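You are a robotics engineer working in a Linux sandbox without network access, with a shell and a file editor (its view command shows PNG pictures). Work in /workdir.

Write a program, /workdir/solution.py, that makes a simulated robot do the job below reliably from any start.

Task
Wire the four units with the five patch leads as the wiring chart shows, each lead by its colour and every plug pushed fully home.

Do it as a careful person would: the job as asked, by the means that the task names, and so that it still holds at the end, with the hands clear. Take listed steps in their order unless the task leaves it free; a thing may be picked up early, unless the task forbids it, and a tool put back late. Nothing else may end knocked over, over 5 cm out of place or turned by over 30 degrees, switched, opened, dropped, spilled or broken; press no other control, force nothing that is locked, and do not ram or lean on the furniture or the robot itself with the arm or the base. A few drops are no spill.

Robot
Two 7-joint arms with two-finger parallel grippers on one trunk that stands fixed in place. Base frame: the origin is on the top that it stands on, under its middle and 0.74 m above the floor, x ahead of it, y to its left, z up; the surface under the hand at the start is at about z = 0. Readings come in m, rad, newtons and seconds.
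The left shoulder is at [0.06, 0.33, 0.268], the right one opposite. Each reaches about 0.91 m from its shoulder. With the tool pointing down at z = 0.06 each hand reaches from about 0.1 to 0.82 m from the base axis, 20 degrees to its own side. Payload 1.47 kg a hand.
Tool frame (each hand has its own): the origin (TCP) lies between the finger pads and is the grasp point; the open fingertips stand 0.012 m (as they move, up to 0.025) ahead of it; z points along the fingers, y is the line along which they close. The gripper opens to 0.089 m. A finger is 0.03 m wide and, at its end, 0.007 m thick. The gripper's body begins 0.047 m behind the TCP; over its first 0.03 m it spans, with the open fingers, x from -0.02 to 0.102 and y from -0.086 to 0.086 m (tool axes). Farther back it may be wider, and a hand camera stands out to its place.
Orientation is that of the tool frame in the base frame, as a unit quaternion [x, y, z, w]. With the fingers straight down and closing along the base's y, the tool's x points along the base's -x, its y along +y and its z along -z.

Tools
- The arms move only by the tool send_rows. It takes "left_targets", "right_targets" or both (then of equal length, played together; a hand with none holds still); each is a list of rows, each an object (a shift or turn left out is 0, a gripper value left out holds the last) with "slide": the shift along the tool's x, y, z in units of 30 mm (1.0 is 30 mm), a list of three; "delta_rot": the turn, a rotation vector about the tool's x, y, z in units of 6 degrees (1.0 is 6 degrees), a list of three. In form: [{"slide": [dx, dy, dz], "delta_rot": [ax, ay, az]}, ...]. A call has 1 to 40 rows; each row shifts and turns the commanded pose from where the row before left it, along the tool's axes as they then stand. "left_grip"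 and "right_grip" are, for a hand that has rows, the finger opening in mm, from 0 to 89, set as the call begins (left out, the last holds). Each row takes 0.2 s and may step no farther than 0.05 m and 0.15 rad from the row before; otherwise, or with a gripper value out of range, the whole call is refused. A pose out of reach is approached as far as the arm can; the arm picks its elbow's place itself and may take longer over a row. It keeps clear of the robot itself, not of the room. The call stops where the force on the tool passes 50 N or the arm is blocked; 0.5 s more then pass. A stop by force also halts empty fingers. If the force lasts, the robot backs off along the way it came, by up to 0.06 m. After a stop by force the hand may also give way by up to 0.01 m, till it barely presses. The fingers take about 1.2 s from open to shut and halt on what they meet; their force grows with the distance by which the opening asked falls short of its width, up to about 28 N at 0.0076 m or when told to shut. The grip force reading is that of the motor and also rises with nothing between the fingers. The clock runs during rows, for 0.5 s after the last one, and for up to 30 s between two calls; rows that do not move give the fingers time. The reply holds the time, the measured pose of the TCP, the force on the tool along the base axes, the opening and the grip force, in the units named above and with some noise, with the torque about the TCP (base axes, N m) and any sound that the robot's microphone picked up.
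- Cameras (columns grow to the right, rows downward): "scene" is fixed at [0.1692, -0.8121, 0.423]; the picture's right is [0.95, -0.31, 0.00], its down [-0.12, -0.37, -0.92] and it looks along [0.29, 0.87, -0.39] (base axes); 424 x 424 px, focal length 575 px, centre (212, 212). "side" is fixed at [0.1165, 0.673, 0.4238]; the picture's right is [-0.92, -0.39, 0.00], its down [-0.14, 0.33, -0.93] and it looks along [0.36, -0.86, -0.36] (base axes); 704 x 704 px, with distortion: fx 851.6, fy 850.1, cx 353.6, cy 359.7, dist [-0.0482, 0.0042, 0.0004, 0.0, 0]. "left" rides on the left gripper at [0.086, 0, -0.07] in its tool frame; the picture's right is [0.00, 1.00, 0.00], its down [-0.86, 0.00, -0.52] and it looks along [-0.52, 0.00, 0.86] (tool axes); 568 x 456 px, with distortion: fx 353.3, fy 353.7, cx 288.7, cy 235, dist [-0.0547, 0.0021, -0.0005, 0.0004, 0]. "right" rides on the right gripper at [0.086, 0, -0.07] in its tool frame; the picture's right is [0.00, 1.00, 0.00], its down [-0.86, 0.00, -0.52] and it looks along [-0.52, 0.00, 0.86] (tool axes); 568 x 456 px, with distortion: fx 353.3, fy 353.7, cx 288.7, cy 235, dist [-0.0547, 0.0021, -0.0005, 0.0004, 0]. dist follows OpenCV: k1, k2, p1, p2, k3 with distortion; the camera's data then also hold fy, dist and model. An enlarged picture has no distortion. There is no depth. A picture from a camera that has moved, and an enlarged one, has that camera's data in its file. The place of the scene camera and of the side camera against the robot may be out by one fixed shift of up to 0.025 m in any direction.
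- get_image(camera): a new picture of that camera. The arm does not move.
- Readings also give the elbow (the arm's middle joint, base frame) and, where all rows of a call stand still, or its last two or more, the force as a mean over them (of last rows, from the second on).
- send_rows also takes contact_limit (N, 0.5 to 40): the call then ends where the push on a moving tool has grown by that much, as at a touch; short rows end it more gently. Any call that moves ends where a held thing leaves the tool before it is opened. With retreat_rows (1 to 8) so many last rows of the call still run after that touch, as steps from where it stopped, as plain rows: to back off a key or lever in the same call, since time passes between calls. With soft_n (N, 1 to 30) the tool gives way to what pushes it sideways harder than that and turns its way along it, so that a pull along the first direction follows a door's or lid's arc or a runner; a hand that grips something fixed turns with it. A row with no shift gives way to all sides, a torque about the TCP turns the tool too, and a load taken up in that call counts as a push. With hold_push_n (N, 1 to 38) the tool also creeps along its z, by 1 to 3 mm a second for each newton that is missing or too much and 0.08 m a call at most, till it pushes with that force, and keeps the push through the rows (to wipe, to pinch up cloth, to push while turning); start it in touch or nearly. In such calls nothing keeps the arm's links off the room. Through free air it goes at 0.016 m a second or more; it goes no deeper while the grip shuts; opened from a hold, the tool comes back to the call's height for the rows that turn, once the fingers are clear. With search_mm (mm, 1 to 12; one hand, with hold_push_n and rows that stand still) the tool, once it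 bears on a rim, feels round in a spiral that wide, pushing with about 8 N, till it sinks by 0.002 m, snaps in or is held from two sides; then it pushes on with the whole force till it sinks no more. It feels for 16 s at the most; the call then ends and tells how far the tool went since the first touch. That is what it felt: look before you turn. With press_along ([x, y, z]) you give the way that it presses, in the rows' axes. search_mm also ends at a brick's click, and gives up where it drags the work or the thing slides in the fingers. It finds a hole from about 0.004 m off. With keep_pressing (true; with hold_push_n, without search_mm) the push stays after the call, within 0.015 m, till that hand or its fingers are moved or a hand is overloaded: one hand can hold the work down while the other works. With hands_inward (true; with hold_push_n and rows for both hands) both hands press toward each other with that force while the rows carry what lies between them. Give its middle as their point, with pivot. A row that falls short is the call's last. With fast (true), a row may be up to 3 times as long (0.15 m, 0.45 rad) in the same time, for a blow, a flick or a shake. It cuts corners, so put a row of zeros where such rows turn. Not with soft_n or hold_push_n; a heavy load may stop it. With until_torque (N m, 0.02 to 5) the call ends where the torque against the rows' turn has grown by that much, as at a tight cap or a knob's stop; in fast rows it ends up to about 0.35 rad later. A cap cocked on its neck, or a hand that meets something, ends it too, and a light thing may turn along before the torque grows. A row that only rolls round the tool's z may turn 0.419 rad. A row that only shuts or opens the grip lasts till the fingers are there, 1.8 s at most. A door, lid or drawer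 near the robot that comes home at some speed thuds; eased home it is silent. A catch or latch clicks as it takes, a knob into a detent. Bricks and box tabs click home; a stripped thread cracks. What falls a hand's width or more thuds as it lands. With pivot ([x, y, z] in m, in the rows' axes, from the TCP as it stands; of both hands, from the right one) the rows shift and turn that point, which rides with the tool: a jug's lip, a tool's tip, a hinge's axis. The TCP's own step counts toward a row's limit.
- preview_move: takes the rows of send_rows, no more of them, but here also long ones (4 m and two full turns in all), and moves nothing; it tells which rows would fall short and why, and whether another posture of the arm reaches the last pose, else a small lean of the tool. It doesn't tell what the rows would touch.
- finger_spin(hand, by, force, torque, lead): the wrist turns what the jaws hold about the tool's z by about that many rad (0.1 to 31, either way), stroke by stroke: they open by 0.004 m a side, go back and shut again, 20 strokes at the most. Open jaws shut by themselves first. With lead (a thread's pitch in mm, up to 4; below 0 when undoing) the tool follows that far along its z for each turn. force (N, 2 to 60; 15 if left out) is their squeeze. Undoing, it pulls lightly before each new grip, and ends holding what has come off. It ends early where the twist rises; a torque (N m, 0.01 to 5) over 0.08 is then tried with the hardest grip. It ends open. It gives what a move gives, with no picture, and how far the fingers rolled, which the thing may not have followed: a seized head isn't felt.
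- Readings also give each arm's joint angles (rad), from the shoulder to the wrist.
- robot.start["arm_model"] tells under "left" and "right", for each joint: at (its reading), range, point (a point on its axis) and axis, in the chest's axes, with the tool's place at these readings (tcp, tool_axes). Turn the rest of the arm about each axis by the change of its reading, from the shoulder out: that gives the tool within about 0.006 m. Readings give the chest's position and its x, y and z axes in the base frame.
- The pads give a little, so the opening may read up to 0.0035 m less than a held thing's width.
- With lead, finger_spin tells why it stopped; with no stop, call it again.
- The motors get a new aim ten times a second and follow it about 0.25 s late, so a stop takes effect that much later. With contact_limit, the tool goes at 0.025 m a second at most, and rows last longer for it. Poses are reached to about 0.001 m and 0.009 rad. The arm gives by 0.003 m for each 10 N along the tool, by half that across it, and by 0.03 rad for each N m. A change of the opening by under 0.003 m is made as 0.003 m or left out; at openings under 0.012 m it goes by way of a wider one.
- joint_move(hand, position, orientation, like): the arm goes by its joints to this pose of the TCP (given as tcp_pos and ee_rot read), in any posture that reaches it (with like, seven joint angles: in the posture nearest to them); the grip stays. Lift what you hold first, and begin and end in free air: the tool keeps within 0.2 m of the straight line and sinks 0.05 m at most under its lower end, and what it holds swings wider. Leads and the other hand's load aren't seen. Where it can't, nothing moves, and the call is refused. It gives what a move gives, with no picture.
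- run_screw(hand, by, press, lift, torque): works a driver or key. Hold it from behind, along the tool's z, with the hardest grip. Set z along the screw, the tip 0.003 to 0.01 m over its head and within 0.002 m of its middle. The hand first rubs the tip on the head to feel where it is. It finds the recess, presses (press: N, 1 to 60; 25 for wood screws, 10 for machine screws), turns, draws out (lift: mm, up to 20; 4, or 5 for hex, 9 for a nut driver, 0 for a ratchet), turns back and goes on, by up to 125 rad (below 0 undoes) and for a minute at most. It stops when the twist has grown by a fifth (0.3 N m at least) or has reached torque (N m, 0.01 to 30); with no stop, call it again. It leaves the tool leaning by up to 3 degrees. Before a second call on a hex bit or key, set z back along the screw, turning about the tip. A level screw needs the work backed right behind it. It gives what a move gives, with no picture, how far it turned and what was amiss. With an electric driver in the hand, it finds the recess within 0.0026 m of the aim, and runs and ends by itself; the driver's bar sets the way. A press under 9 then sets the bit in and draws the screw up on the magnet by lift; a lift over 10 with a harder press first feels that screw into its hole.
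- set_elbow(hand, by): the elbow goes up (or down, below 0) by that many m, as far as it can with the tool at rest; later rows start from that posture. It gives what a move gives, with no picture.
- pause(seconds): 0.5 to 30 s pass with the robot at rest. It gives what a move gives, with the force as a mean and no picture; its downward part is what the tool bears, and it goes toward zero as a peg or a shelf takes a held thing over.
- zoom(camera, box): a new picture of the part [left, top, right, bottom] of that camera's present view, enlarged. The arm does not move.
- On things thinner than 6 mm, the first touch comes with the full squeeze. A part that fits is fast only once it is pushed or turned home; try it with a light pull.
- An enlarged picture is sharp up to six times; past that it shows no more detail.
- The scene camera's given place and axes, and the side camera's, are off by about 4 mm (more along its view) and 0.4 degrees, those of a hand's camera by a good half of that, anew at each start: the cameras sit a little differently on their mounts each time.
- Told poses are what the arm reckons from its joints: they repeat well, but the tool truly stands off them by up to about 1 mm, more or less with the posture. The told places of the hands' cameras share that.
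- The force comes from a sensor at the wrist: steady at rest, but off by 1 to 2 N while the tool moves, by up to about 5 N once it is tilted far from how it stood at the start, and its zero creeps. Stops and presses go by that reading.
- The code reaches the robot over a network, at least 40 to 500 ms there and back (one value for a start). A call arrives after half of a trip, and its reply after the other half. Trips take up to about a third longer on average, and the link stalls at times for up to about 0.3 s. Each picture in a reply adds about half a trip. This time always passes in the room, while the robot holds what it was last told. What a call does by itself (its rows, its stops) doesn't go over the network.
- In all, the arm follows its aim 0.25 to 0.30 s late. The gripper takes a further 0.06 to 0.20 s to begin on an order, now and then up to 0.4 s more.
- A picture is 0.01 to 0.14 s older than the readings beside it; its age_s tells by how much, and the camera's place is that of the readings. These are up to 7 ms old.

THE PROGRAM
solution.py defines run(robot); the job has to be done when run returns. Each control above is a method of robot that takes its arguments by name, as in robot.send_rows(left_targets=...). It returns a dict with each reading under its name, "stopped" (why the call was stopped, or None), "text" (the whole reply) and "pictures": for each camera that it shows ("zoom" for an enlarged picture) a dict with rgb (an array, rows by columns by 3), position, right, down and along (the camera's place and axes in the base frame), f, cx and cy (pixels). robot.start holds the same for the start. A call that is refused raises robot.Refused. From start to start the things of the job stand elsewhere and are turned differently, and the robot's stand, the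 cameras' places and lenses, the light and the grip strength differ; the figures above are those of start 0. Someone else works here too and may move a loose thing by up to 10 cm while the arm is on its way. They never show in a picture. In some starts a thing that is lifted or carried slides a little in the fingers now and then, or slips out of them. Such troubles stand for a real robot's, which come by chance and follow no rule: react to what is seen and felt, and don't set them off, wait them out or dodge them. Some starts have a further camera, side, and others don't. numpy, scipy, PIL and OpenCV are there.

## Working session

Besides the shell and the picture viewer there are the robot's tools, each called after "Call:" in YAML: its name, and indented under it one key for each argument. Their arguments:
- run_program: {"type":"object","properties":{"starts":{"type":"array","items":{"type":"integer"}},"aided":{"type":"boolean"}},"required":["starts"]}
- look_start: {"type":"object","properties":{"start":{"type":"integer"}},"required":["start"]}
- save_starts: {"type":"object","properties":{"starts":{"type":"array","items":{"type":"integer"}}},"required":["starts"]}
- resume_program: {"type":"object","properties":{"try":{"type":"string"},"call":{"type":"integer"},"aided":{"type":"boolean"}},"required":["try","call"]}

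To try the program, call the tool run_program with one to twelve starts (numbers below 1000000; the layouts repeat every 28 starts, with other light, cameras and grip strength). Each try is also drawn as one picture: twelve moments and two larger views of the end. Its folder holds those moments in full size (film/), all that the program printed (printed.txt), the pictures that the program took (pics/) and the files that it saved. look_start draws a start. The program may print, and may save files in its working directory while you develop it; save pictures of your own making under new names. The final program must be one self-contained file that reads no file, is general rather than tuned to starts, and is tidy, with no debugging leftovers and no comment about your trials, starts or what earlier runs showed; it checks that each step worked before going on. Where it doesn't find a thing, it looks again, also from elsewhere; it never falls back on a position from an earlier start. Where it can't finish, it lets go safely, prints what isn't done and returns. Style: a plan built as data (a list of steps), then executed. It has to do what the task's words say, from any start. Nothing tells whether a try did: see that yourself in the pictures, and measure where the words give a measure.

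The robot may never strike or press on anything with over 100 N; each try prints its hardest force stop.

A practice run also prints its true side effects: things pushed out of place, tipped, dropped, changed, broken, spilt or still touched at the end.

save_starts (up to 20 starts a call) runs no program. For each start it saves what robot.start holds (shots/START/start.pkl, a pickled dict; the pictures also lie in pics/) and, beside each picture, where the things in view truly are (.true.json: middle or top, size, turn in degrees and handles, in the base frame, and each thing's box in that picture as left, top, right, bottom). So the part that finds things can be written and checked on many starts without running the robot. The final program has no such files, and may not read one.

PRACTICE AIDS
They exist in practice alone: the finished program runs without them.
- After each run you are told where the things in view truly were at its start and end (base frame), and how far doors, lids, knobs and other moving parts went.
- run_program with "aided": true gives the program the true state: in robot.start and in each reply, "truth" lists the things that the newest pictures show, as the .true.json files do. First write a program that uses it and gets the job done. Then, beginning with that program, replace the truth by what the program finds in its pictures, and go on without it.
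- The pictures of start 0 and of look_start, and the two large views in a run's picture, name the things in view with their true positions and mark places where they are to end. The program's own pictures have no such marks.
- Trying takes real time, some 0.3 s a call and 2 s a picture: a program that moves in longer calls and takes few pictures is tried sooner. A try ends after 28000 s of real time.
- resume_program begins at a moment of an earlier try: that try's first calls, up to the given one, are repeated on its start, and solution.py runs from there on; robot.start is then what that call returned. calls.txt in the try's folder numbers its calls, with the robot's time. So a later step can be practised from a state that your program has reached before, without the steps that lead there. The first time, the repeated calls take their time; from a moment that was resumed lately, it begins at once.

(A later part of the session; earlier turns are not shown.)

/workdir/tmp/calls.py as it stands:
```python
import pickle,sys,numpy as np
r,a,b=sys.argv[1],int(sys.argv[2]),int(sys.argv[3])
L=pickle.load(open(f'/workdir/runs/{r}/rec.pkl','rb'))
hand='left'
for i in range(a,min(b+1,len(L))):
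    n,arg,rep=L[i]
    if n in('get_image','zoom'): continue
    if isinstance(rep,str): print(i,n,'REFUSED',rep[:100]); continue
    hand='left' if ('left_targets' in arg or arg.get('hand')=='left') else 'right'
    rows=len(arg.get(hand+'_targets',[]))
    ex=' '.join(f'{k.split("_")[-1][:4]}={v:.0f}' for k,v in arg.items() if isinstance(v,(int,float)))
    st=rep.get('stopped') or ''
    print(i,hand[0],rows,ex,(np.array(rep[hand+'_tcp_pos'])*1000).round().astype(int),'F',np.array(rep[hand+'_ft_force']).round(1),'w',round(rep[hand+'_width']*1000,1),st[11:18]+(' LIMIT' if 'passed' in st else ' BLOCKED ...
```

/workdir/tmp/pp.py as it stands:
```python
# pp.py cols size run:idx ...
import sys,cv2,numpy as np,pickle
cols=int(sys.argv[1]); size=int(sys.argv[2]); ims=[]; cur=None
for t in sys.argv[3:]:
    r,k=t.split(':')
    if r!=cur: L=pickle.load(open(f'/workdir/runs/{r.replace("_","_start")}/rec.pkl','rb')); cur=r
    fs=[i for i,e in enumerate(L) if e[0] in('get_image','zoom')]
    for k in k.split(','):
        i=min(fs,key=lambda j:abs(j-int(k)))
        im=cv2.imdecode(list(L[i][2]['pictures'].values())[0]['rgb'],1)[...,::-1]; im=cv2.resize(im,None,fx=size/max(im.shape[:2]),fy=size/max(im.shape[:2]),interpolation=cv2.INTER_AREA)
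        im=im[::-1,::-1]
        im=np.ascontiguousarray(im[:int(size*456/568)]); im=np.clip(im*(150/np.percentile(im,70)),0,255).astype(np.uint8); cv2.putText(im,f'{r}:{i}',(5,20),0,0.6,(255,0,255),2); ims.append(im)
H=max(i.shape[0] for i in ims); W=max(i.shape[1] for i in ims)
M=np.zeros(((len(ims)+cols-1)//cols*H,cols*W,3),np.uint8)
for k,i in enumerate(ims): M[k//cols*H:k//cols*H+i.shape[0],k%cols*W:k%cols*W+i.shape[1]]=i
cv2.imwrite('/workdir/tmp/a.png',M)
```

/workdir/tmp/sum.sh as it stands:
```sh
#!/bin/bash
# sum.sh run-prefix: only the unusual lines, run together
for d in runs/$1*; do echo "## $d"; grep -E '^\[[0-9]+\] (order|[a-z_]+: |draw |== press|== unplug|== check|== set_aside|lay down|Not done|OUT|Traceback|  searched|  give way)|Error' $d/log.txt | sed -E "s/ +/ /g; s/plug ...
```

Call:
run_program:
  starts: [84,85,86,87,90,91,96,97,98,101,103,104]

```text
start 84: the program ran to its end; ended at 1030 s after 475 calls; force stops 0; side effects: none; picture: runs/023_start84/film.png
truly, at the start (base frame, m): orange patch lead middle [0.298, 0.093, 0.003]; orange patch plug middle [0.419, 0.118, 0.007], turned -104.0 degrees; orange patch plug middle [0.403, 0.054, 0.007], turned -104.0 degrees; green patch lead middle [0.254, -0.092, 0.003]; green patch plug middle [0.368, -0.124, 0.007], turned -122.0 degrees; green patch plug middle [0.333, -0.18, 0.007], turned -122.0 degrees; yellow patch lead middle [0.238, 0.158, 0.003]; yellow patch plug middle [0.349, 0.201, 0.007], turned -85.0 degrees; yellow patch plug middle [0.355, 0.135, 0.007], turned -85.0 degrees; blue patch lead middle [0.27, -0.319, 0.003]; blue patch plug middle [0.374, -0.262, 0.007], turned -77.0 degrees; blue patch plug middle [0.389, -0.326, 0.007], turned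 -77.0 degrees; red patch lead middle [0.318, -0.121, 0.009]; red patch plug middle [0.409, -0.046, 0.007], turned -67.0 degrees; red patch plug middle [0.434, -0.107, 0.007], turned -67.0 degrees; small parts carton middle [0.575, 0.258, 0.045], turned -88.0 degrees
truly, at the end (base frame, m): orange patch lead middle [0.341, 0.123, 0.018]; orange patch plug middle [0.45, 0.178, 0.036], turned -90.0 degrees; orange patch plug middle [0.45, 0.108, 0.036], turned -90.0 degrees; green patch lead middle [0.389, -0.039, 0.026]; green patch plug middle [0.45, 0.064, 0.036], turned -89.0 degrees; green patch plug middle [0.45, -0.044, 0.036], turned -90.0 degrees; yellow patch lead middle [0.35, -0.088, 0.021]; yellow patch plug middle [0.45, 0.02, 0.036], turned -90.0 degrees; yellow patch plug middle [0.451, -0.196, 0.036], turned -90.0 degrees; blue patch lead middle [0.342, -0.164, 0.018]; blue patch plug middle [0.451, -0.088, 0.036], turned -90.0 degrees; blue patch plug middle [0.451, -0.24, 0.036], turned -90.0 degrees; red patch lead middle [0.38, -0.162, 0.031]; red patch plug middle [0.45, -0.132, 0.036], turned -91.0 degrees; red patch plug middle [0.451, -0.284, 0.036], turned 89.0 degrees; brass thumb nut middle [0.297, 0.379, 0.009], turned -90.0 degrees
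[473] == retire  1 1020.2
[475] real 1307 cpu 49 pictures 143

start 85: the program ran to its end; ended at 1503 s after 740 calls; force stops 0; side effects: none; picture: runs/023_start85/film.png
truly, at the start (base frame, m): orange patch lead middle [0.303, 0.065, 0.003]; orange patch plug middle [0.414, 0.109, 0.007], turned -85.0 degrees; orange patch plug middle [0.42, 0.043, 0.007], turned -84.0 degrees; green patch lead middle [0.306, -0.158, 0.004]; green patch plug middle [0.419, -0.122, 0.007], turned -89.0 degrees; green patch plug middle [0.42, -0.189, 0.007], turned -89.0 degrees; yellow patch lead middle [0.39, 0.222, 0.005]; yellow patch plug middle [0.476, 0.288, 0.007], turned -57.0 degrees; yellow patch plug middle [0.512, 0.233, 0.007], turned -57.0 degrees; blue patch lead middle [0.211, -0.178, 0.003]; blue patch plug middle [0.329, -0.165, 0.007], turned -100.0 degrees; blue patch plug middle [0.318, -0.23, 0.007], turned -100.0 degrees; red patch lead middle [0.226, 0.055, 0.004]; red patch plug middle [0.35, 0.048, 0.007], turned -105.0 degrees; red patch plug middle [0.319, -0.007, 0.007], turned -104.0 degrees; wiring chart middle [0.645, -0.016, 0.148], turned -92.0 degrees
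truly, at the end (base frame, m): orange patch lead middle [0.398, 0.066, 0.033]; orange patch plug middle [0.45, 0.177, 0.036], turned -88.0 degrees; orange patch plug middle [0.45, 0.108, 0.036], turned -90.0 degrees; green patch lead middle [0.34, 0.01, 0.016]; green patch plug middle [0.45, 0.064, 0.036], turned -90.0 degrees; green patch plug middle [0.45, -0.044, 0.036], turned -90.0 degrees; yellow patch lead middle [0.351, -0.077, 0.025]; yellow patch plug middle [0.45, 0.02, 0.036], turned -90.0 degrees; yellow patch plug middle [0.45, -0.196, 0.036], turned -90.0 degrees; blue patch lead middle [0.342, -0.163, 0.017]; blue patch plug middle [0.45, -0.088, 0.036], turned -90.0 degrees; blue patch plug middle [0.45, -0.24, 0.036], turned -90.0 degrees; red patch lead middle [0.402, -0.131, 0.036]; red patch plug middle [0.371, -0.11, 0.017], turned -138.0 degrees; red patch plug middle [0.45, -0.284, 0.036], turned -91.0 degrees; brass thumb nut middle [0.297, 0.379, 0.009], turned -90.0 degrees
[740] OUT OF TIME
[740] real 1588 cpu 77 pictures 254

start 86: the program ran to its end; ended at 1397 s after 740 calls; force stops 1, the hardest at 58 N; side effects: none; picture: runs/023_start86/film.png
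truly, at the start (base frame, m): orange patch lead middle [0.27, 0.086, 0.003]; orange patch plug middle [0.388, 0.104, 0.007], turned -97.0 degrees; orange patch plug middle [0.379, 0.038, 0.007], turned -97.0 degrees; green patch lead middle [0.257, -0.233, 0.003]; green patch plug middle [0.347, -0.154, 0.007], turned -66.0 degrees; green patch plug middle [0.374, -0.214, 0.007], turned -67.0 degrees; yellow patch lead middle [0.376, 0.305, 0.003]; yellow patch plug middle [0.498, 0.302, 0.007], turned -113.0 degrees; yellow patch plug middle [0.472, 0.242, 0.007], turned -113.0 degrees; blue patch lead middle [0.292, -0.288, 0.005]; blue patch plug middle [0.41, -0.293, 0.007], turned -108.0 degrees; blue patch plug middle [0.391, -0.356, 0.007], turned -108.0 degrees; red patch lead middle [0.319, -0.164, 0.004]; red patch plug middle [0.419, -0.099, 0.007], turned -73.0 degrees; red patch plug middle [0.437, -0.162, 0.007], turned -73.0 degrees; wiring chart middle [0.644, -0.024, 0.148], turned -88.0 degrees
truly, at the end (base frame, m): orange patch lead middle [0.338, 0.141, 0.018]; orange patch plug middle [0.45, 0.178, 0.036], turned -90.0 degrees; orange patch plug middle [0.45, 0.108, 0.036], turned -90.0 degrees; green patch lead middle [0.36, -0.04, 0.021]; green patch plug middle [0.45, 0.064, 0.036], turned -90.0 degrees; green patch plug middle [0.45, -0.044, 0.036], turned -90.0 degrees; yellow patch lead middle [0.351, -0.09, 0.018]; yellow patch plug middle [0.45, 0.02, 0.036], turned -90.0 degrees; yellow patch plug middle [0.451, -0.196, 0.036], turned -90.0 degrees; blue patch lead middle [0.341, -0.163, 0.025]; blue patch plug middle [0.45, -0.088, 0.036], turned -90.0 degrees; blue patch plug middle [0.451, -0.24, 0.036], turned -90.0 degrees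; red patch lead middle [0.348, -0.2, 0.017]; red patch plug middle [0.451, -0.132, 0.036], turned 105.0 degrees; red patch plug middle [0.45, -0.284, 0.036], turned 124.0 degrees; brass thumb nut middle [0.297, 0.379, 0.009], turned -90.0 degrees
[738] == retire  1 1388.3
[740] real 1669 cpu 62 pictures 240

start 87: the program ran to its end; ended at 1501 s after 837 calls; force stops 0; side effects: none; picture: runs/023_start87/film.png
truly, at the start (base frame, m): orange patch lead middle [0.269, 0.114, 0.004]; orange patch plug middle [0.387, 0.089, 0.007], turned -117.0 degrees; orange patch plug middle [0.354, 0.032, 0.007], turned -118.0 degrees; green patch lead middle [0.241, -0.146, 0.008]; green patch plug middle [0.343, -0.17, 0.008], turned -120.0 degrees; green patch plug middle [0.353, -0.19, 0.007], turned -100.0 degrees; yellow patch lead middle [0.26, 0.167, 0.004]; yellow patch plug middle [0.373, 0.205, 0.007], turned -89.0 degrees; yellow patch plug middle [0.374, 0.138, 0.007], turned -88.0 degrees; blue patch lead middle [0.145, -0.189, 0.004]; blue patch plug middle [0.255, -0.133, 0.007], turned -78.0 degrees; blue patch plug middle [0.262, -0.224, 0.007], turned -92.0 degrees; red patch lead middle [0.246, -0.083, 0.003]; red patch plug middle [0.345, -0.018, 0.007], turned -72.0 degrees; red patch plug middle [0.365, -0.08, 0.007], turned -74.0 degrees; small parts carton middle [0.575, 0.258, 0.045], turned -88.0 degrees
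truly, at the end (base frame, m): orange patch lead middle [0.338, 0.144, 0.02]; orange patch plug middle [0.45, 0.178, 0.036], turned -90.0 degrees; orange patch plug middle [0.45, 0.108, 0.036], turned -90.0 degrees; green patch lead middle [0.101, -0.175, 0.004]; green patch plug middle [0.203, -0.166, 0.021], turned -100.0 degrees; green patch plug middle [0.22, -0.164, 0.007], turned -77.0 degrees; yellow patch lead middle [0.292, 0.157, 0.007]; yellow patch plug middle [0.405, 0.195, 0.007], turned -96.0 degrees; yellow patch plug middle [0.399, 0.086, 0.01], turned -99.0 degrees; blue patch lead middle [0.144, -0.189, 0.004]; blue patch plug middle [0.254, -0.135, 0.007], turned -80.0 degrees; blue patch plug middle [0.262, -0.224, 0.007], turned -92.0 degrees; red patch lead middle [0.236, -0.09, 0.003]; red patch plug middle [0.328, -0.056, 0.007], turned -96.0 degrees; red patch plug middle [0.362, -0.08, 0.007], turned -71.0 degrees; white bleeder resistor middle [0.402, 0.368, 0.02], turned -90.0 degrees
[837] OUT OF TIME
[837] real 1504 cpu 139 pictures 350

start 90: the program ran to its end; ended at 1044 s after 479 calls; force stops 0; side effects: none; picture: runs/023_start90/film.png
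truly, at the start (base frame, m): orange patch lead middle [0.262, 0.104, 0.003]; orange patch plug middle [0.38, 0.116, 0.007], turned -100.0 degrees; orange patch plug middle [0.368, 0.051, 0.007], turned -100.0 degrees; green patch lead middle [0.152, -0.107, 0.004]; green patch plug middle [0.263, -0.06, 0.007], turned -84.0 degrees; green patch plug middle [0.27, -0.141, 0.007], turned -90.0 degrees; yellow patch lead middle [0.268, 0.262, 0.003]; yellow patch plug middle [0.383, 0.292, 0.007], turned -92.0 degrees; yellow patch plug middle [0.382, 0.226, 0.007], turned -92.0 degrees; blue patch lead middle [0.267, -0.333, 0.003]; blue patch plug middle [0.36, -0.26, 0.007], turned -68.0 degrees; blue patch plug middle [0.385, -0.321, 0.007], turned -68.0 degrees; red patch lead middle [0.254, -0.144, 0.003]; red patch plug middle [0.339, -0.062, 0.007], turned -64.0 degrees; red patch plug middle [0.37, -0.12, 0.007], turned -62.0 degrees; small parts carton middle [0.525, 0.258, 0.045], turned -88.0 degrees
truly, at the end (base frame, m): orange patch lead middle [0.288, 0.143, 0.018]; orange patch plug middle [0.4, 0.178, 0.036], turned -90.0 degrees; orange patch plug middle [0.4, 0.108, 0.036], turned -90.0 degrees; green patch lead middle [0.289, 0.007, 0.018]; green patch plug middle [0.4, 0.064, 0.036], turned -90.0 degrees; green patch plug middle [0.4, -0.044, 0.036], turned -90.0 degrees; yellow patch lead middle [0.3, -0.088, 0.021]; yellow patch plug middle [0.4, 0.02, 0.036], turned -90.0 degrees; yellow patch plug middle [0.4, -0.196, 0.036], turned -90.0 degrees; blue patch lead middle [0.291, -0.163, 0.02]; blue patch plug middle [0.4, -0.088, 0.036], turned -90.0 degrees; blue patch plug middle [0.4, -0.24, 0.036], turned -90.0 degrees; red patch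 lead middle [0.292, -0.206, 0.017]; red patch plug middle [0.4, -0.132, 0.036], turned -90.0 degrees; red patch plug middle [0.4, -0.284, 0.036], turned -90.0 degrees; white bleeder resistor middle [0.352, 0.368, 0.02], turned -90.0 degrees
[477] == retire  1 1036.1
[479] real 1142 cpu 39 pictures 139

start 91: the program ran to its end; ended at 775 s after 415 calls; force stops 0; side effects: none; picture: runs/023_start91/film.png
truly, at the start (base frame, m): orange patch lead middle [0.3, 0.092, 0.004]; orange patch plug middle [0.417, 0.115, 0.007], turned -100.0 degrees; orange patch plug middle [0.405, 0.05, 0.007], turned -100.0 degrees; green patch lead middle [0.22, -0.155, 0.003]; green patch plug middle [0.337, -0.136, 0.007], turned -97.0 degrees; green patch plug middle [0.329, -0.202, 0.007], turned -97.0 degrees; yellow patch lead middle [0.295, 0.229, 0.003]; yellow patch plug middle [0.414, 0.233, 0.007], turned -104.0 degrees; yellow patch plug middle [0.398, 0.169, 0.007], turned -104.0 degrees; blue patch lead middle [0.251, -0.285, 0.003]; blue patch plug middle [0.369, -0.272, 0.007], turned -100.0 degrees; blue patch plug middle [0.358, -0.337, 0.007], turned -100.0 degrees; red patch lead middle [0.225, 0.092, 0.003]; red patch plug middle [0.34, 0.063, 0.007], turned -120.0 degrees; red patch plug middle [0.307, 0.006, 0.007], turned -120.0 degrees; small parts carton middle [0.575, 0.258, 0.045], turned -88.0 degrees
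truly, at the end (base frame, m): orange patch lead middle [0.341, 0.132, 0.018]; orange patch plug middle [0.45, 0.178, 0.036], turned -90.0 degrees; orange patch plug middle [0.45, 0.108, 0.036], turned -90.0 degrees; green patch lead middle [0.339, 0.009, 0.018]; green patch plug middle [0.45, 0.064, 0.036], turned -90.0 degrees; green patch plug middle [0.45, -0.044, 0.036], turned -90.0 degrees; yellow patch lead middle [0.349, -0.087, 0.022]; yellow patch plug middle [0.45, 0.02, 0.036], turned -90.0 degrees; yellow patch plug middle [0.451, -0.196, 0.036], turned -90.0 degrees; blue patch lead middle [0.342, -0.163, 0.018]; blue patch plug middle [0.451, -0.088, 0.036], turned -90.0 degrees; blue patch plug middle [0.451, -0.24, 0.036], turned -90.0 degrees; red patch lead middle [0.342, -0.207, 0.018]; red patch plug middle [0.451, -0.132, 0.036], turned -90.0 degrees; red patch plug middle [0.451, -0.284, 0.036], turned -90.0 degrees; white bleeder resistor middle [0.402, 0.368, 0.02], turned -90.0 degrees
[412] == retire  1 762.0
[415] real 978 cpu 40 pictures 125

start 96: the program ran to its end; ended at 901 s after 463 calls; force stops 0; side effects: none; picture: runs/023_start96/film.png
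truly, at the start (base frame, m): orange patch lead middle [0.3, 0.114, 0.004]; orange patch plug middle [0.433, 0.106, 0.007], turned -105.0 degrees; orange patch plug middle [0.373, 0.029, 0.007], turned -113.0 degrees; green patch lead middle [0.29, -0.162, 0.004]; green patch plug middle [0.402, -0.12, 0.007], turned -82.0 degrees; green patch plug middle [0.406, -0.177, 0.007], turned -83.0 degrees; yellow patch lead middle [0.322, 0.246, 0.003]; yellow patch plug middle [0.439, 0.227, 0.007], turned -116.0 degrees; yellow patch plug middle [0.411, 0.167, 0.007], turned -116.0 degrees; blue patch lead middle [0.32, -0.242, 0.003]; blue patch plug middle [0.438, -0.262, 0.007], turned -115.0 degrees; blue patch plug middle [0.408, -0.322, 0.007], turned -117.0 degrees; red patch lead middle [0.233, 0.051, 0.003]; red patch plug middle [0.35, 0.069, 0.007], turned -102.0 degrees; red patch plug middle [0.342, -0.001, 0.007], turned -98.0 degrees; small parts carton middle [0.575, 0.258, 0.045], turned -88.0 degrees
truly, at the end (base frame, m): orange patch lead middle [0.338, 0.141, 0.017]; orange patch plug middle [0.45, 0.178, 0.036], turned -90.0 degrees; orange patch plug middle [0.45, 0.108, 0.036], turned -90.0 degrees; green patch lead middle [0.339, 0.01, 0.018]; green patch plug middle [0.45, 0.064, 0.036], turned -90.0 degrees; green patch plug middle [0.45, -0.044, 0.036], turned -90.0 degrees; yellow patch lead middle [0.349, -0.088, 0.023]; yellow patch plug middle [0.45, 0.02, 0.036], turned -90.0 degrees; yellow patch plug middle [0.45, -0.196, 0.036], turned -90.0 degrees; blue patch lead middle [0.342, -0.164, 0.018]; blue patch plug middle [0.45, -0.088, 0.036], turned -90.0 degrees; blue patch plug middle [0.45, -0.24, 0.036], turned -90.0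 degrees; red patch lead middle [0.342, -0.209, 0.019]; red patch plug middle [0.45, -0.132, 0.036], turned -90.0 degrees; red patch plug middle [0.45, -0.284, 0.036], turned -90.0 degrees; white bleeder resistor middle [0.402, 0.368, 0.02], turned -90.0 degrees
[461] == retire  1 893.6
[463] real 1096 cpu 51 pictures 141

start 97: the program ran to its end; ended at 1005 s after 494 calls; force stops 0; side effects: none; picture: runs/023_start97/film.png
truly, at the start (base frame, m): orange patch lead middle [0.317, 0.021, 0.003]; orange patch plug middle [0.402, 0.104, 0.007], turned -61.0 degrees; orange patch plug middle [0.433, 0.046, 0.007], turned -61.0 degrees; green patch lead middle [0.155, -0.125, 0.003]; green patch plug middle [0.25, -0.054, 0.007], turned -69.0 degrees; green patch plug middle [0.273, -0.116, 0.007], turned -69.0 degrees; yellow patch lead middle [0.212, 0.192, 0.003]; yellow patch plug middle [0.329, 0.214, 0.007], turned -96.0 degrees; yellow patch plug middle [0.322, 0.148, 0.007], turned -96.0 degrees; blue patch lead middle [0.314, -0.348, 0.003]; blue patch plug middle [0.404, -0.272, 0.007], turned -66.0 degrees; blue patch plug middle [0.431, -0.332, 0.007], turned -66.0 degrees; red patch lead middle [0.273, -0.03, 0.007]; red patch plug middle [0.391, -0.025, 0.007], turned -105.0 degrees; red patch plug middle [0.374, -0.089, 0.007], turned -105.0 degrees; small parts carton middle [0.575, 0.258, 0.045], turned -88.0 degrees
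truly, at the end (base frame, m): orange patch lead middle [0.338, 0.143, 0.019]; orange patch plug middle [0.45, 0.178, 0.036], turned -90.0 degrees; orange patch plug middle [0.45, 0.108, 0.036], turned -90.0 degrees; green patch lead middle [0.339, 0.014, 0.018]; green patch plug middle [0.45, 0.064, 0.036], turned -90.0 degrees; green patch plug middle [0.45, -0.044, 0.036], turned -90.0 degrees; yellow patch lead middle [0.349, -0.088, 0.022]; yellow patch plug middle [0.45, 0.02, 0.036], turned -90.0 degrees; yellow patch plug middle [0.451, -0.196, 0.036], turned -90.0 degrees; blue patch lead middle [0.342, -0.165, 0.018]; blue patch plug middle [0.451, -0.088, 0.036], turned -90.0 degrees; blue patch plug middle [0.451, -0.24, 0.036], turned -90.0 degrees; red patch lead middle [0.342, -0.206, 0.024]; red patch plug middle [0.451, -0.132, 0.036], turned -90.0 degrees; red patch plug middle [0.45, -0.284, 0.036], turned -90.0 degrees; brass thumb nut middle [0.297, 0.379, 0.009], turned -90.0 degrees
[492] == retire  1 996.8
[494] real 1147 cpu 44 pictures 141

start 98: the program ran to its end; ended at 938 s after 482 calls; force stops 0; side effects: none; picture: runs/023_start98/film.png
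truly, at the start (base frame, m): orange patch lead middle [0.239, 0.088, 0.003]; orange patch plug middle [0.358, 0.091, 0.007], turned -105.0 degrees; orange patch plug middle [0.341, 0.027, 0.007], turned -105.0 degrees; green patch lead middle [0.308, -0.15, 0.003]; green patch plug middle [0.427, -0.148, 0.007], turned -105.0 degrees; green patch plug middle [0.409, -0.212, 0.007], turned -105.0 degrees; yellow patch lead middle [0.38, 0.273, 0.003]; yellow patch plug middle [0.498, 0.293, 0.007], turned -97.0 degrees; yellow patch plug middle [0.49, 0.227, 0.007], turned -97.0 degrees; blue patch lead middle [0.242, -0.344, 0.003]; blue patch plug middle [0.335, -0.27, 0.007], turned -68.0 degrees; blue patch plug middle [0.36, -0.331, 0.007], turned -68.0 degrees; red patch lead middle [0.305, -0.022, 0.003]; red patch plug middle [0.418, 0.019, 0.007], turned -88.0 degrees; red patch plug middle [0.42, -0.047, 0.007], turned -88.0 degrees; small parts carton middle [0.575, 0.258, 0.045], turned -88.0 degrees
truly, at the end (base frame, m): orange patch lead middle [0.338, 0.141, 0.018]; orange patch plug middle [0.45, 0.178, 0.036], turned -90.0 degrees; orange patch plug middle [0.45, 0.108, 0.036], turned -90.0 degrees; green patch lead middle [0.339, 0.011, 0.018]; green patch plug middle [0.45, 0.064, 0.036], turned -90.0 degrees; green patch plug middle [0.45, -0.044, 0.036], turned -90.0 degrees; yellow patch lead middle [0.349, -0.088, 0.022]; yellow patch plug middle [0.45, 0.02, 0.036], turned -90.0 degrees; yellow patch plug middle [0.451, -0.196, 0.036], turned -90.0 degrees; blue patch lead middle [0.342, -0.164, 0.018]; blue patch plug middle [0.45, -0.088, 0.036], turned -90.0 degrees; blue patch plug middle [0.451, -0.24, 0.036], turned -90.0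 degrees; red patch lead middle [0.342, -0.207, 0.018]; red patch plug middle [0.451, -0.132, 0.036], turned -90.0 degrees; red patch plug middle [0.451, -0.284, 0.036], turned -90.0 degrees; white bleeder resistor middle [0.402, 0.368, 0.02], turned -90.0 degrees
[480] == retire  1 929.0
[482] real 1136 cpu 46 pictures 143

start 101: the program ran to its end; ended at 765 s after 388 calls; force stops 0; side effects: none; picture: runs/023_start101/film.png
truly, at the start (base frame, m): orange patch lead middle [0.251, 0.0, 0.004]; orange patch plug middle [0.369, 0.019, 0.007], turned -94.0 degrees; orange patch plug middle [0.359, -0.048, 0.007], turned -98.0 degrees; green patch lead middle [0.251, -0.128, 0.003]; green patch plug middle [0.37, -0.125, 0.007], turned -105.0 degrees; green patch plug middle [0.353, -0.189, 0.007], turned -105.0 degrees; yellow patch lead middle [0.349, 0.32, 0.003]; yellow patch plug middle [0.47, 0.3, 0.007], turned -124.0 degrees; yellow patch plug middle [0.434, 0.245, 0.007], turned -124.0 degrees; blue patch lead middle [0.317, -0.4, 0.002]; blue patch plug middle [0.398, -0.313, 0.007], turned -59.0 degrees; blue patch plug middle [0.432, -0.369, 0.007], turned -59.0 degrees; red patch lead middle [0.276, -0.05, 0.003]; red patch plug middle [0.39, -0.017, 0.007], turned -90.0 degrees; red patch plug middle [0.391, -0.083, 0.007], turned -90.0 degrees; small parts carton middle [0.575, 0.258, 0.045], turned -88.0 degrees
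truly, at the end (base frame, m): orange patch lead middle [0.34, 0.144, 0.019]; orange patch plug middle [0.45, 0.178, 0.036], turned -90.0 degrees; orange patch plug middle [0.45, 0.108, 0.036], turned -90.0 degrees; green patch lead middle [0.339, 0.011, 0.018]; green patch plug middle [0.45, 0.064, 0.036], turned -90.0 degrees; green patch plug middle [0.45, -0.044, 0.036], turned -90.0 degrees; yellow patch lead middle [0.351, -0.092, 0.02]; yellow patch plug middle [0.45, 0.02, 0.036], turned -90.0 degrees; yellow patch plug middle [0.45, -0.196, 0.036], turned -90.0 degrees; blue patch lead middle [0.342, -0.163, 0.019]; blue patch plug middle [0.45, -0.088, 0.036], turned -90.0 degrees; blue patch plug middle [0.45, -0.24, 0.036], turned -90.0 degrees; red patch lead middle [0.342, -0.208, 0.017]; red patch plug middle [0.45, -0.132, 0.036], turned -90.0 degrees; red patch plug middle [0.45, -0.284, 0.036], turned -90.0 degrees; brass thumb nut middle [0.297, 0.379, 0.009], turned -90.0 degrees
[386] == retire  1 756.9
[388] real 975 cpu 37 pictures 117

start 103: the program ran to its end; ended at 787 s after 439 calls; force stops 0; side effects: none; picture: runs/023_start103/film.png
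truly, at the start (base frame, m): orange patch lead middle [0.229, 0.074, 0.003]; orange patch plug middle [0.348, 0.084, 0.007], turned -101.0 degrees; orange patch plug middle [0.335, 0.019, 0.007], turned -101.0 degrees; green patch lead middle [0.182, -0.146, 0.003]; green patch plug middle [0.295, -0.11, 0.007], turned -89.0 degrees; green patch plug middle [0.297, -0.176, 0.007], turned -88.0 degrees; yellow patch lead middle [0.217, 0.171, 0.003]; yellow patch plug middle [0.329, 0.211, 0.007], turned -87.0 degrees; yellow patch plug middle [0.333, 0.145, 0.007], turned -87.0 degrees; blue patch lead middle [0.321, -0.366, 0.003]; blue patch plug middle [0.409, -0.285, 0.007], turned -64.0 degrees; blue patch plug middle [0.438, -0.344, 0.007], turned -64.0 degrees; red patch lead middle [0.315, -0.106, 0.003]; red patch plug middle [0.424, -0.059, 0.007], turned -83.0 degrees; red patch plug middle [0.432, -0.125, 0.007], turned -83.0 degrees; small parts carton middle [0.575, 0.258, 0.045], turned -88.0 degrees
truly, at the end (base frame, m): orange patch lead middle [0.338, 0.145, 0.019]; orange patch plug middle [0.45, 0.178, 0.036], turned -90.0 degrees; orange patch plug middle [0.45, 0.108, 0.036], turned -90.0 degrees; green patch lead middle [0.339, 0.011, 0.017]; green patch plug middle [0.45, 0.064, 0.036], turned -90.0 degrees; green patch plug middle [0.45, -0.044, 0.036], turned -90.0 degrees; yellow patch lead middle [0.35, -0.088, 0.02]; yellow patch plug middle [0.45, 0.02, 0.036], turned -90.0 degrees; yellow patch plug middle [0.451, -0.196, 0.036], turned -90.0 degrees; blue patch lead middle [0.342, -0.163, 0.02]; blue patch plug middle [0.45, -0.088, 0.036], turned -90.0 degrees; blue patch plug middle [0.451, -0.24, 0.036], turned -90.0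 degrees; red patch lead middle [0.342, -0.206, 0.017]; red patch plug middle [0.451, -0.132, 0.036], turned -90.0 degrees; red patch plug middle [0.451, -0.284, 0.036], turned -90.0 degrees; brass thumb nut middle [0.297, 0.379, 0.009], turned -90.0 degrees
[437] == retire  1 778.9
[439] real 959 cpu 41 pictures 130

start 104: the program ran to its end; ended at 941 s after 424 calls; force stops 0; side effects: none; picture: runs/023_start104/film.png
truly, at the start (base frame, m): orange patch lead middle [0.281, 0.079, 0.003]; orange patch plug middle [0.399, 0.087, 0.007], turned -103.0 degrees; orange patch plug middle [0.385, 0.022, 0.007], turned -103.0 degrees; green patch lead middle [0.197, -0.155, 0.003]; green patch plug middle [0.317, -0.134, 0.007], turned -93.0 degrees; green patch plug middle [0.304, -0.192, 0.007], turned -86.0 degrees; yellow patch lead middle [0.243, 0.183, 0.003]; yellow patch plug middle [0.358, 0.213, 0.007], turned -92.0 degrees; yellow patch plug middle [0.356, 0.147, 0.007], turned -92.0 degrees; blue patch lead middle [0.275, -0.246, 0.004]; blue patch plug middle [0.388, -0.272, 0.007], turned -119.0 degrees; blue patch plug middle [0.36, -0.331, 0.007], turned -118.0 degrees; red patch lead middle [0.327, -0.022, 0.003]; red patch plug middle [0.438, -0.064, 0.007], turned -127.0 degrees; red patch plug middle [0.399, -0.117, 0.007], turned -127.0 degrees; wiring chart middle [0.644, -0.071, 0.148], turned -91.0 degrees
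truly, at the end (base frame, m): orange patch lead middle [0.338, 0.141, 0.018]; orange patch plug middle [0.45, 0.178, 0.036], turned -90.0 degrees; orange patch plug middle [0.45, 0.108, 0.036], turned -90.0 degrees; green patch lead middle [0.355, -0.032, 0.018]; green patch plug middle [0.45, 0.064, 0.036], turned -90.0 degrees; green patch plug middle [0.45, -0.044, 0.036], turned -90.0 degrees; yellow patch lead middle [0.352, -0.081, 0.021]; yellow patch plug middle [0.45, 0.02, 0.036], turned -90.0 degrees; yellow patch plug middle [0.451, -0.196, 0.036], turned -90.0 degrees; blue patch lead middle [0.366, -0.149, 0.021]; blue patch plug middle [0.45, -0.088, 0.036], turned -90.0 degrees; blue patch plug middle [0.451, -0.24, 0.036], turned -90.0 degrees; red patch lead middle [0.345, -0.199, 0.016]; red patch plug middle [0.451, -0.132, 0.036], turned -90.0 degrees; red patch plug middle [0.45, -0.284, 0.036], turned -90.0 degrees; brass thumb nut middle [0.297, 0.379, 0.009], turned -90.0 degrees
[422] == retire  1 931.8
[424] real 1138 cpu 47 pictures 126
```

```bash
cd /workdir; tmp/sum.sh 023 70 | cut -c1-1500
```

```text
## runs/023_start101
[39] order orange green red yellow blue 2.0 over ['or']; [78] lay [320,36] 0.090; [106] ASIDE r<g; [119] lay [279,-54] 0.000; [187] lay [239,-84] 0.011; [254] lay [229,-54] 1.013; [330] searched 10.5; [365] == check 1 733.7; 
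## runs/023_start103
[39] order orange green red yellow blue 6.4 over ['gr']; [43] ASIDE y<o; [56] lay [230,176] 0.000; [123] ASIDE r<g; [137] lay [400,-74] 0.000; [195] ASIDE b<r; [210] lay [ 390,-314] 0.021; [281] lay [230,-54] 0.015; [380] == check 1 705.9; [401] == press_home 1 729.1; [416] == check 2 753.9; 
## runs/023_start104
[39] order orange green red yellow blue 6.6 over ['gb', 'bg']; [43] ASIDE y<o; [56] lay [252,186] 0.000; [118] ASIDE r<g; [131] lay [262,66] 0.000; [192] ASIDE b<r; [205] lay [ 281,-134] 0.000; [223] lay [ 271,-244] 0.233; [286] lay [231,-44] 0.020; [351] fingers shut to 0.0 mm at blue plug; [401] == check 1 902.0; 
## runs/023_start84
[39] order orange green red blue yellow 8.7 over ['rg', 'yo']; [43] ASIDE y<o; [54] set_aside: fingers shut to 14.5 mm at yellow plug; [55] ASIDE y<o; [68] lay [220,156] 0.000; [129] ASIDE r<g; [142] lay [320,-64] 0.122; [175] ASIDE r<g; [189] lay [230,56] 0.040; [223] ASIDE b<r; [236] lay [ 330,-314] 0.000; [250] draw red; [329] lead caught on something; [329] give way [-2.1 -1.7 -0,]; [400] lay [230,-54] 0.014; [452] == check 1 991.7; 
## runs/023_start85
[39] order orange green blue red yellow 4.9 over ['ro', 'gb']; [93] ASIDE r<g; [107] lay [270,66] 0.011; [114] ASIDE r<g; [127] lay [220,26] 0.071; [257] lead caught on something; [257] give way [ 2.7 3.7 -0,]; [286] lay [ 340,-284] 0.012; [289] red plug has shifted too far in fingers; [322] red plug is no longer where it was seen; [329] red plug is no longer where it was seen; [343] draw red; [347] draw_back: fingers meet something in bend of red cord; [375] draw red; [378] draw_back: fingers meet something in bend of red cord; [404] draw yellow; [423] lay [210,-54] 0.081; [488] == check 1 976.1; [590] == check 2 1200.1; [615] == press_home 1 1228.5; [707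] == check 3 1454.0; [740] OUT OF TIME; 
## runs/023_start86
[39] order orange green red yellow blue 7.7 over ['rg', 'yr', 'bg']; [147] ASIDE b<r; [160] lay [ 341,-304] 0.000; [202] lay [ 400,-154] 0.062; [218] lay [ 340,-154] 0.089; [221] red plug has shifted too far in fingers; [260] draw red; [301] draw red; [305] draw_back: fingers meet something in bend of red cord; [342] draw_back: fingers meet something in bend of red cord; [360] fingers meet something at red plug; [370] fingers shut to 0.0 mm at red plug; [488] == check 1 901.2; [505] == press_home 1 925.9; [518] == press_home 1 951.3; [550] lay [ 340,-234] 0.194; [581] == check 2 1079.8; [611] lay [230,-54] 1.019; [717] == check 1 1363.7; 
## runs/023_start87
[39] order orange green red yellow blue 14.5 over ['oy', 'yo', 'gr', '; [43] ASIDE y<o; [56] lay [212,26] 0.089; [115] ASIDE r<g; [128] lay [302,-64] 0.000; [146] lay [ 302,-144] 0.046; [157] fingers meet something at green plug; [169] lay [ 222,-164] 1.333; [213] fingers meet something at green plug; [330] draw_back: there is no free way to draw green; [602] draw_back: there is no free way to draw green; [837] OUT OF TIME; 
## runs/023_start90
[39] order orange green red yellow blue 1.9 over ['gr']; [155] ASIDE b<r; [168] lay [ 290,-304] 0.000; [246] lay [190,-14] 0.280; [271] fingers meet something at yellow plug; [366] == check 1 823.3; [387] == unplug 1 855.7; [393] lay [290,66] 0.015; [418] == check 2 932.7; [440] == press_home 1 969.0; [455] == check 3 999.8; 
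## runs/023_start91
[39] order orange green blue red yellow 4.3 over ['or']; [43] ASIDE y<o; [56] lay [351,216] 0.000; [118] ASIDE r<g; [131] lay [281,-54] 0.000; [249] lay [ 240,-194] 0.064; [328] lay [231,-54] 0.013; [342] fingers meet something at yellow plug; [391] == check 1 740.4; 
## runs/023_start96
[40] order orange green blue red yellow 4.3 over ['or', 'gb']; [44] ASIDE y<o; [57] lay [379,217] 0.000; [117] ASIDE r<g; [130] lay [270,66] 0.009; [137] ASIDE r<g; [150] lay [280,-54] 0.000; [197] lay [220,-34] 0.040; [293] lay [ 240,-194] 0.051; [357] lay [230,-54] 0.018; [387] lay [340,16] 0.319; [390] yellow plug has shifted too far in fingers; [404] searched 10.5; [436] == check 1 853.9; 
## runs/023_start97
[39] order blue red orange green yellow 3.2 over ['ro', 'rg']; [44] ASIDE r<b; [57] lay [349,-64] 0.000; [128] lay [ 331,-284] 0.028; [131] red plug has shifted too far in fingers; [184] ASIDE y<o; [197] lay [257,195] 0.000; [245] lay [338,106] 0.013; [248] orange plug has shifted too far in fingers; [293] lay [ 230,-115] 0.053; [355] lay [229,-45] 0.017; [408] == check 1 873.8; [429] == press_home 1 899.7; [443] == press_home 1 920.9; [457] == press_home 1 941.7; [469] == check 2 960.4; 
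## runs/023_start98
[39] order orange green blue red yellow 4.4 over ['or']; [98] ASIDE r<g; [111] lay [320,-64] 0.010; [118] ASIDE r<g; [131] lay [270,66] 0.003; [205] searched 10.9; [256] lay [ 240,-184] 0.104; [320] draw yellow; [344] lay [230,-34] 0.065; [404] == check 1 800.7; [425] == unplug 1 825.5; [432] lay [ 340,-284] 0.012; [459] == check 2 902.9; 
```

```bash
cd /workdir && sed -n 5,200p runs/023_start87/log.txt | grep -v -E 'leant|entered|pushed' | cut -c1-175 | sed -n 1,110p
```

```text
[24] rack [462.7 461.1] [ 179.2  108.8   64.5   20.2  -43.9  -88.  -132.2 -196.5 -240.5 -284.6]
[24] == read_chart  1 41.2
[26] == find_leads  1 43.8
[39] loose r(364 -82 5 16)(344 -19 5 18) o(352 33 6 -28)(385 90 5 -27) y(372 138 6 2)(372 205 4 1) g(350 -190 6 -10)(341 -170 9 -31) b(258 -225 7 -2)(252 -134 6 12)
[39] order orange green red yellow blue 14.5 over ['oy', 'yo', 'gr', 'br', 'bg']
[39] == clear_place orange 1 61.6
[43] loose r(363 -80 7 16)(344 -19 6 18) o(353 33 5 -28)(385 91 6 -27) y(372 138 6 2)(371 205 6 1) g(350 -190 6 -10)(341 -170 9 -31) b(258 -225 7 -2)(252 -134 6 12)
[43] == set_aside ('yellow', 'orange') 1 69.6
[49] loose r(364 -81 6 16)(344 -19 5 18) o(384 91 6 -27)(352 34 6 -29) y(372 138 7 2)(370 205 6 1) g(350 -190 6 -10)(341 -170 9 -31) b(258 -225 7 -2)(252 -134 6 12)
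[51] take yellow [371.8 138.4   6.5] 2 pitch -3 again [0.5 0.  0. ] 1.00
[51]   grasp [-10.0, 22.0, 1.5] entry [0, 0]  0.83 plain 1.30
[53]   shut 14.0 [0. 0. 0.]
[54]   aside [232.  36.   7.] 0.35
[56] lay down at [212.  26.   7.] 0.089
[59] == clear_place orange 2 110.3
[63] loose r(363 -80 7 17)(344 -19 5 19) o(335 104 6 -21)(312 44 5 -21) y(371 198 5 12)(212 26 7 -0) g(350 -190 6 -10)(341 -170 9 -31) b(258 -225 7 -2)(252 -134 6 12)
[63] == plug_in orange 1 115.2
[67] loose r(363 -80 7 17)(343 -18 6 19) o(335 104 6 -21)(312 45 6 -20) y(371 198 6 12)(212 26 7 -0) g(350 -190 6 -10)(341 -170 9 -31) b(258 -225 7 -2)(252 -134 6 12)
[69] take orange [334.8 104.5   6.1] -21 pitch 1 again [0.3 0.2 0. ] 1.00
[69]   grasp [6.0, 22.0, 1.5] entry [0, 0]  0.00 plain 0.00
[71]   shut 14.0 [ 0.2  0.3 -0.3]
[73] aim [-6.   0.  19.6] pitch -0.2 ring [-3.5 -0.1  0. ] 0.3
[84]   socket 0 [-2.1 -0.5  0.1] [1.0, 1.0, 0.67]
[84] == clear_place orange 1 157.7
[88] loose r(363 -80 7 17)(343 -18 7 18) o(322 32 6 -36) y(272 35 7 -68)(374 197 6 -6) g(350 -190 6 -10)(341 -170 9 -31) b(258 -225 7 -2)(252 -134 6 12)
[88] == plug_in orange 1 162.0
[92] loose r(343 -18 7 18)(363 -80 7 16) o(322 32 7 -37) y(272 36 9 -68)(373 196 7 -5) g(342 -170 7 -30)(351 -189 7 -12) b(253 -134 7 13)(258 -225 7 -2)
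[94] take orange [322.   32.1   6.9] -37 pitch 1 again [-0.3 -0.   0. ] 1.00
[94]   grasp [6.0, 22.0, 1.5] entry [0, 0]  0.00 plain 0.00
[96]   shut 14.0 [0.1 0.  0. ]
[98] aim [-6.3  0.  19.9] pitch -1.5 ring [-2.7  0.4  0. ] 0.32
[111]   socket 1 [-1.5  0.  -0. ] [1.0, 1.0, 0.68]
[111] == clear_place green 1 207.5
[115] loose r(363 -81 7 16)(343 -18 7 19) y(396 87 10 -8)(401 195 7 -5) g(341 -169 8 -31)(351 -189 7 -12) b(260 -224 7 -3)(253 -134 7 13)
[115] == set_aside ('red', 'green') 1 211.7
[121] loose r(363 -81 6 16)(343 -18 6 18) y(396 88 10 -8)(401 195 7 -6) g(342 -170 7 -31)(351 -189 6 -12) b(260 -224 7 -1)(253 -134 6 13)
[123] take red [343.  -18.5   6.4] 18 pitch 0 again [ 0.5  0.  -0. ] 1.00
[123]   grasp [6.0, 22.0, 1.5] entry [0, 0]  0.70 plain 0.70
[125]   shut 14.0 [0.2 0.5 0.1]
[126]   aside [302. -64.   7.] 0.12
[128] lay down at [302. -64.   7.] 0.000
[131] == clear_place green 2 247.2
[135] loose r(325 -56 6 -6)(360 -82 6 19) y(396 87 10 -8)(401 195 7 -4) g(342 -170 7 -31)(351 -189 7 -12) b(260 -225 7 -3)(253 -135 7 12)
[135] == plug_in green 1 251.9
[139] loose r(325 -56 6 -6)(360 -81 6 20) y(396 87 10 -8)(401 195 7 -4) g(341 -169 9 -31)(351 -188 7 -9) b(259 -225 6 -2)(252 -134 7 13)
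[141] take green [ 341.1 -168.7    8.7] -31 pitch -7 again [-0.1  0.1 -0. ] 0.85
[141]   grasp [22.0, 22.0, 1.5] entry [0, 0]  0.84 plain 3.20
[143]   shut 14.0 [-0.1 -0.2  0. ]
[146] lay down at [ 302. -144.    7.] 0.046
[149] == plug_in green 2 283.2
[154] loose r(325 -56 7 -5)(360 -81 7 19) y(396 87 10 -8)(401 195 7 -4) g(297 -144 9 -2)(298 -172 7 6) b(260 -224 7 -2)(251 -135 8 11)
[156] take green [ 297.4 -144.3    9.2] -2 pitch -11 again [-0.2  0.  -0. ] 1.00
[156]   grasp [6.0, 22.0, 1.5] entry [34, 0]  0.70 plain 3.20
[157] plug_in: the fingers meet something at the green plug
[158] == plug_in green 3 306.5
[162] loose r(360 -81 7 19)(325 -55 6 -6) y(396 87 10 -8)(401 195 7 -4) g(288 -174 7 14)(297 -144 9 -3) b(260 -224 6 -2)(251 -135 7 11)
[164] take green [ 297.3 -144.2    8.6] -3 pitch -12 again [ 0.8  0.1 -0. ] 1.00
[164]   grasp [-10.0, 22.0, 5.0] entry [0, 0]  0.86 plain 3.20
[166]   shut 14.0 [ 0.  -0.1  0.3]
[169] lay down at [ 222. -164.    7.] 1.333
[172] == plug_in green 4 337.1
[176] loose r(324 -56 7 -5)(360 -81 6 20) y(396 87 10 -8)(401 195 7 -4) b(259 -224 7 -2)(251 -134 7 10)
[185] loose r(361 -82 5 19)(326 -57 5 -6) y(402 196 7 -6)(398 88 7 -8) g(232 -164 7 11) b(259 -225 6 -3)(251 -135 6 10)
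[206] loose r(361 -82 6 19)(326 -57 6 -6) y(402 196 6 -6)(397 87 10 -8) g(232 -164 7 11) b(251 -135 6 11)(259 -225 6 -2)
[210] loose r(325 -56 7 -4)(360 -81 6 20) y(402 196 6 -6)(397 87 10 -8) g(232 -164 7 11) b(251 -134 7 10)(260 -224 6 -2)
[212] take green [ 231.5 -163.9    6.7] 11 pitch -1 again [ 0.4  1.2 -0. ] 0.53
[212]   grasp [6.0, 22.0, 1.5] entry [0, 0] sweep notbare 0.30 plain 1.13
[213] plug_in: the fingers meet something at the green plug
[214] == plug_in green 5 406.8
[225] loose r(361 -82 5 20)(326 -57 5 -6) y(401 196 7 -6)(398 88 7 -8) g(232 -164 7 11) b(259 -225 6 -2)(251 -135 6 10)
[246] loose r(360 -82 6 19)(326 -56 6 -6) y(402 196 6 -6)(397 87 9 -9) g(230 -164 6 11) b(251 -135 6 11)(259 -225 6 -2)
[250] loose r(324 -56 7 -5)(359 -81 7 20) y(402 196 6 -6)(397 87 9 -9) g(230 -164 6 11) b(251 -134 8 10)(259 -224 7 -2)
[252] take green [ 229.5 -164.2    5.8] 11 pitch -2 again [ 1.3  0.9 -0. ] 0.64
[252]   grasp [6.0, 17.5, 5.0] entry [0, -12] sweep notbare 0.42 plain 4.76
[253] plug_in: the fingers meet something at the green plug
[254] == plug_in green 6 478.7
[263] loose r(326 -57 5 -6)(361 -82 5 20) y(402 196 7 -6)(399 88 7 -9) g(229 -164 6 12) b(259 -225 6 -2)(251 -135 6 10)
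[284] loose r(360 -82 6 19)(326 -57 6 -6) y(402 196 6 -6)(397 87 10 -8) g(229 -164 6 11) b(251 -135 6 11)(259 -225 6 -2)
[288] loose r(325 -56 7 -5)(360 -81 7 20) y(402 196 6 -6)(397 87 10 -8) g(229 -164 8 14) b(260 -224 7 -2)(251 -134 8 10)
[290] take green [ 229.  -163.7    8.5] 14 pitch -7 again [-0.4  0.7 -0. ] 0.60
[290]   grasp [6.0, 17.5, 5.0] entry [34, 0]  notbare 0.57 plain 1.72
[291] plug_in: the fingers meet something at the green plug
[292] == plug_in green 7 546.0
[301] loose r(361 -82 5 20)(326 -56 5 -6) y(402 196 7 -6)(399 88 6 -10) g(229 -164 6 12) b(252 -135 6 10)(259 -225 6 -2)
[322] loose r(326 -56 6 -6)(360 -82 6 19) y(402 196 6 -6)(397 87 9 -9) g(229 -164 6 11) b(251 -135 7 11)(259 -225 6 -2)
[326] loose r(324 -56 7 -5)(360 -81 7 20) y(402 196 6 -6)(397 87 9 -9) g(229 -164 8 14) b(260 -224 7 -2)(251 -134 7 11)
[326] == draw_back green 1 596.1
[330] draw_back: there is no free way to draw the green lead
[331] == plug_in green 8 613.1
[341] loose r(361 -82 5 20)(326 -57 5 -6) y(401 196 7 -6)(398 88 7 -10) g(229 -164 7 11) b(259 -225 6 -2)(252 -135 6 10)
[362] loose r(360 -82 6 19)(326 -56 6 -6) y(402 196 7 -6)(397 87 9 -8) g(229 -164 7 11) b(251 -135 7 11)(259 -225 6 -2)
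[366] loose r(324 -56 7 -5)(359 -81 7 20) y(402 196 7 -6)(397 87 9 -8) g(229 -164 7 11) b(260 -224 7 -2)(251 -134 7 10)
[368] take green [ 229.3 -164.3    6.6] 11 pitch -3 again [ 0.9  1.4 -0. ] 0.64
[368]   grasp [6.0, 22.0, 5.0] entry [0, 0] sweep notbare 0.33 plain 4.33
[369] plug_in: the fingers meet something at the green plug
[370] == plug_in green 9 681.8
[379] loose r(361 -82 5 20)(326 -56 5 -6) y(402 196 7 -6)(398 88 7 -9) g(227 -165 7 12) b(259 -225 6 -2)(252 -135 6 11)
[400] loose r(360 -82 6 19)(326 -56 6 -6) y(402 196 7 -6)(397 87 9 -8) g(227 -165 6 11) b(259 -225 6 -2)(251 -135 6 11)
[404] loose r(325 -56 7 -5)(360 -81 7 20) y(402 196 7 -6)(397 87 9 -8) g(227 -165 6 11) b(260 -224 7 -2)(251 -134 7 10)
[406] take green [ 226.9 -165.     5.7] 11 pitch -2 again [ 1.7  1.2 -0. ] 0.62
[406]   grasp [6.0, 17.5, 5.0] entry [34, 0]  notbare 0.57 plain 1.90
[407] plug_in: the fingers meet something at the green plug
[408] == plug_in green 10 748.7
[417] loose r(326 -56 5 -6)(361 -82 5 20) y(401 196 7 -6)(398 88 7 -8) g(227 -165 6 12) b(259 -225 6 -2)(251 -136 6 10)
[438] loose r(360 -82 6 19)(325 -57 6 -6) y(402 196 6 -6)(397 87 10 -8) g(227 -165 6 11) b(251 -135 6 11)(259 -225 6 -2)
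[442] loose r(324 -55 7 -5)(359 -81 7 20) y(402 196 6 -6)(397 87 10 -8) g(227 -164 8 13) b(260 -224 7 -2)(251 -135 8 10)
[444] take green [ 227.2 -164.4    8.4] 13 pitch -5 again [-0.4  0.5 -0. ] 0.58
[444]   grasp [6.0, 17.5, 5.0] entry [0, -12] sweep notbare 0.42 plain 1.90
[445] plug_in: the fingers meet something at the green plug
[446] == clear_place green 1 813.7
```

```bash
cd /workdir && python3 tmp/pp.py 3 560 023_87:136,138,153,163,173,175,208,210,212 && python3 tmp/calls.py runs/023_start87 164 172; python3 tmp/calls.py runs/023_start87 211 214
```

```text
Traceback (most recent call last):
  File "/workdir/tmp/calls.py", line 3, in <module>
    L=pickle.load(open(f'/workdir/runs/{r}/rec.pkl','rb'))
                  ~~~~^^^^^^^^^^^^^^^^^^^^^^^^^^^^^^^^^^^
FileNotFoundError: [Errno 2] No such file or directory: '/workdir/runs/runs/023_start87/rec.pkl'
Traceback (most recent call last):
  File "/workdir/tmp/calls.py", line 3, in <module>
    L=pickle.load(open(f'/workdir/runs/{r}/rec.pkl','rb'))
                  ~~~~^^^^^^^^^^^^^^^^^^^^^^^^^^^^^^^^^^^
FileNotFoundError: [Errno 2] No such file or directory: '/workdir/runs/runs/023_start87/rec.pkl'
```

```bash
cd /workdir && python3 tmp/calls.py 023_start87 164 172 | cut -c1-200; python3 tmp/calls.py 023_start87 211 214 | cut -c1-200
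```

```text
165 l 18 limi=5 grip=22 [ 313 -144   29] F [ 0.4  0.8 -0.4] w 22.0  
166 l 1 grip=0 [ 313 -144   29] F [ 0.4  0.7 -0.1] w 14.0  
167 l 10 limi=5 [ 292 -143  110] F [ 0.1  0.7 -0.6] w 14.0  
168 l 6 limi=5 [ 248 -142  110] F [ 0.4  0.7 -0.3] w 14.0  
170 l 5 limi=5 [ 202 -164   99] F [ 0.5  1.  -0.1] w 14.0  
171 l 20 limi=3 [ 224 -164   43] F [0.5 0.7 0.2] w 14.0 row 17  
172 l 1 grip=50 [ 223 -164   43] F [ 0.2  1.  -0.2] w 50.0  
211 l 6 grip=22 [ 232 -164   85] F [ 0.3  0.7 -0.3] w 21.6  
213 l 13 limi=5 grip=0 [ 225 -164   52] F [0.5 0.8 1.1] w 0.0 row 11  
214 l 5 limi=3 [ 225 -164  220] F [ 0.   0.6 -0.2] w 0.0  
```

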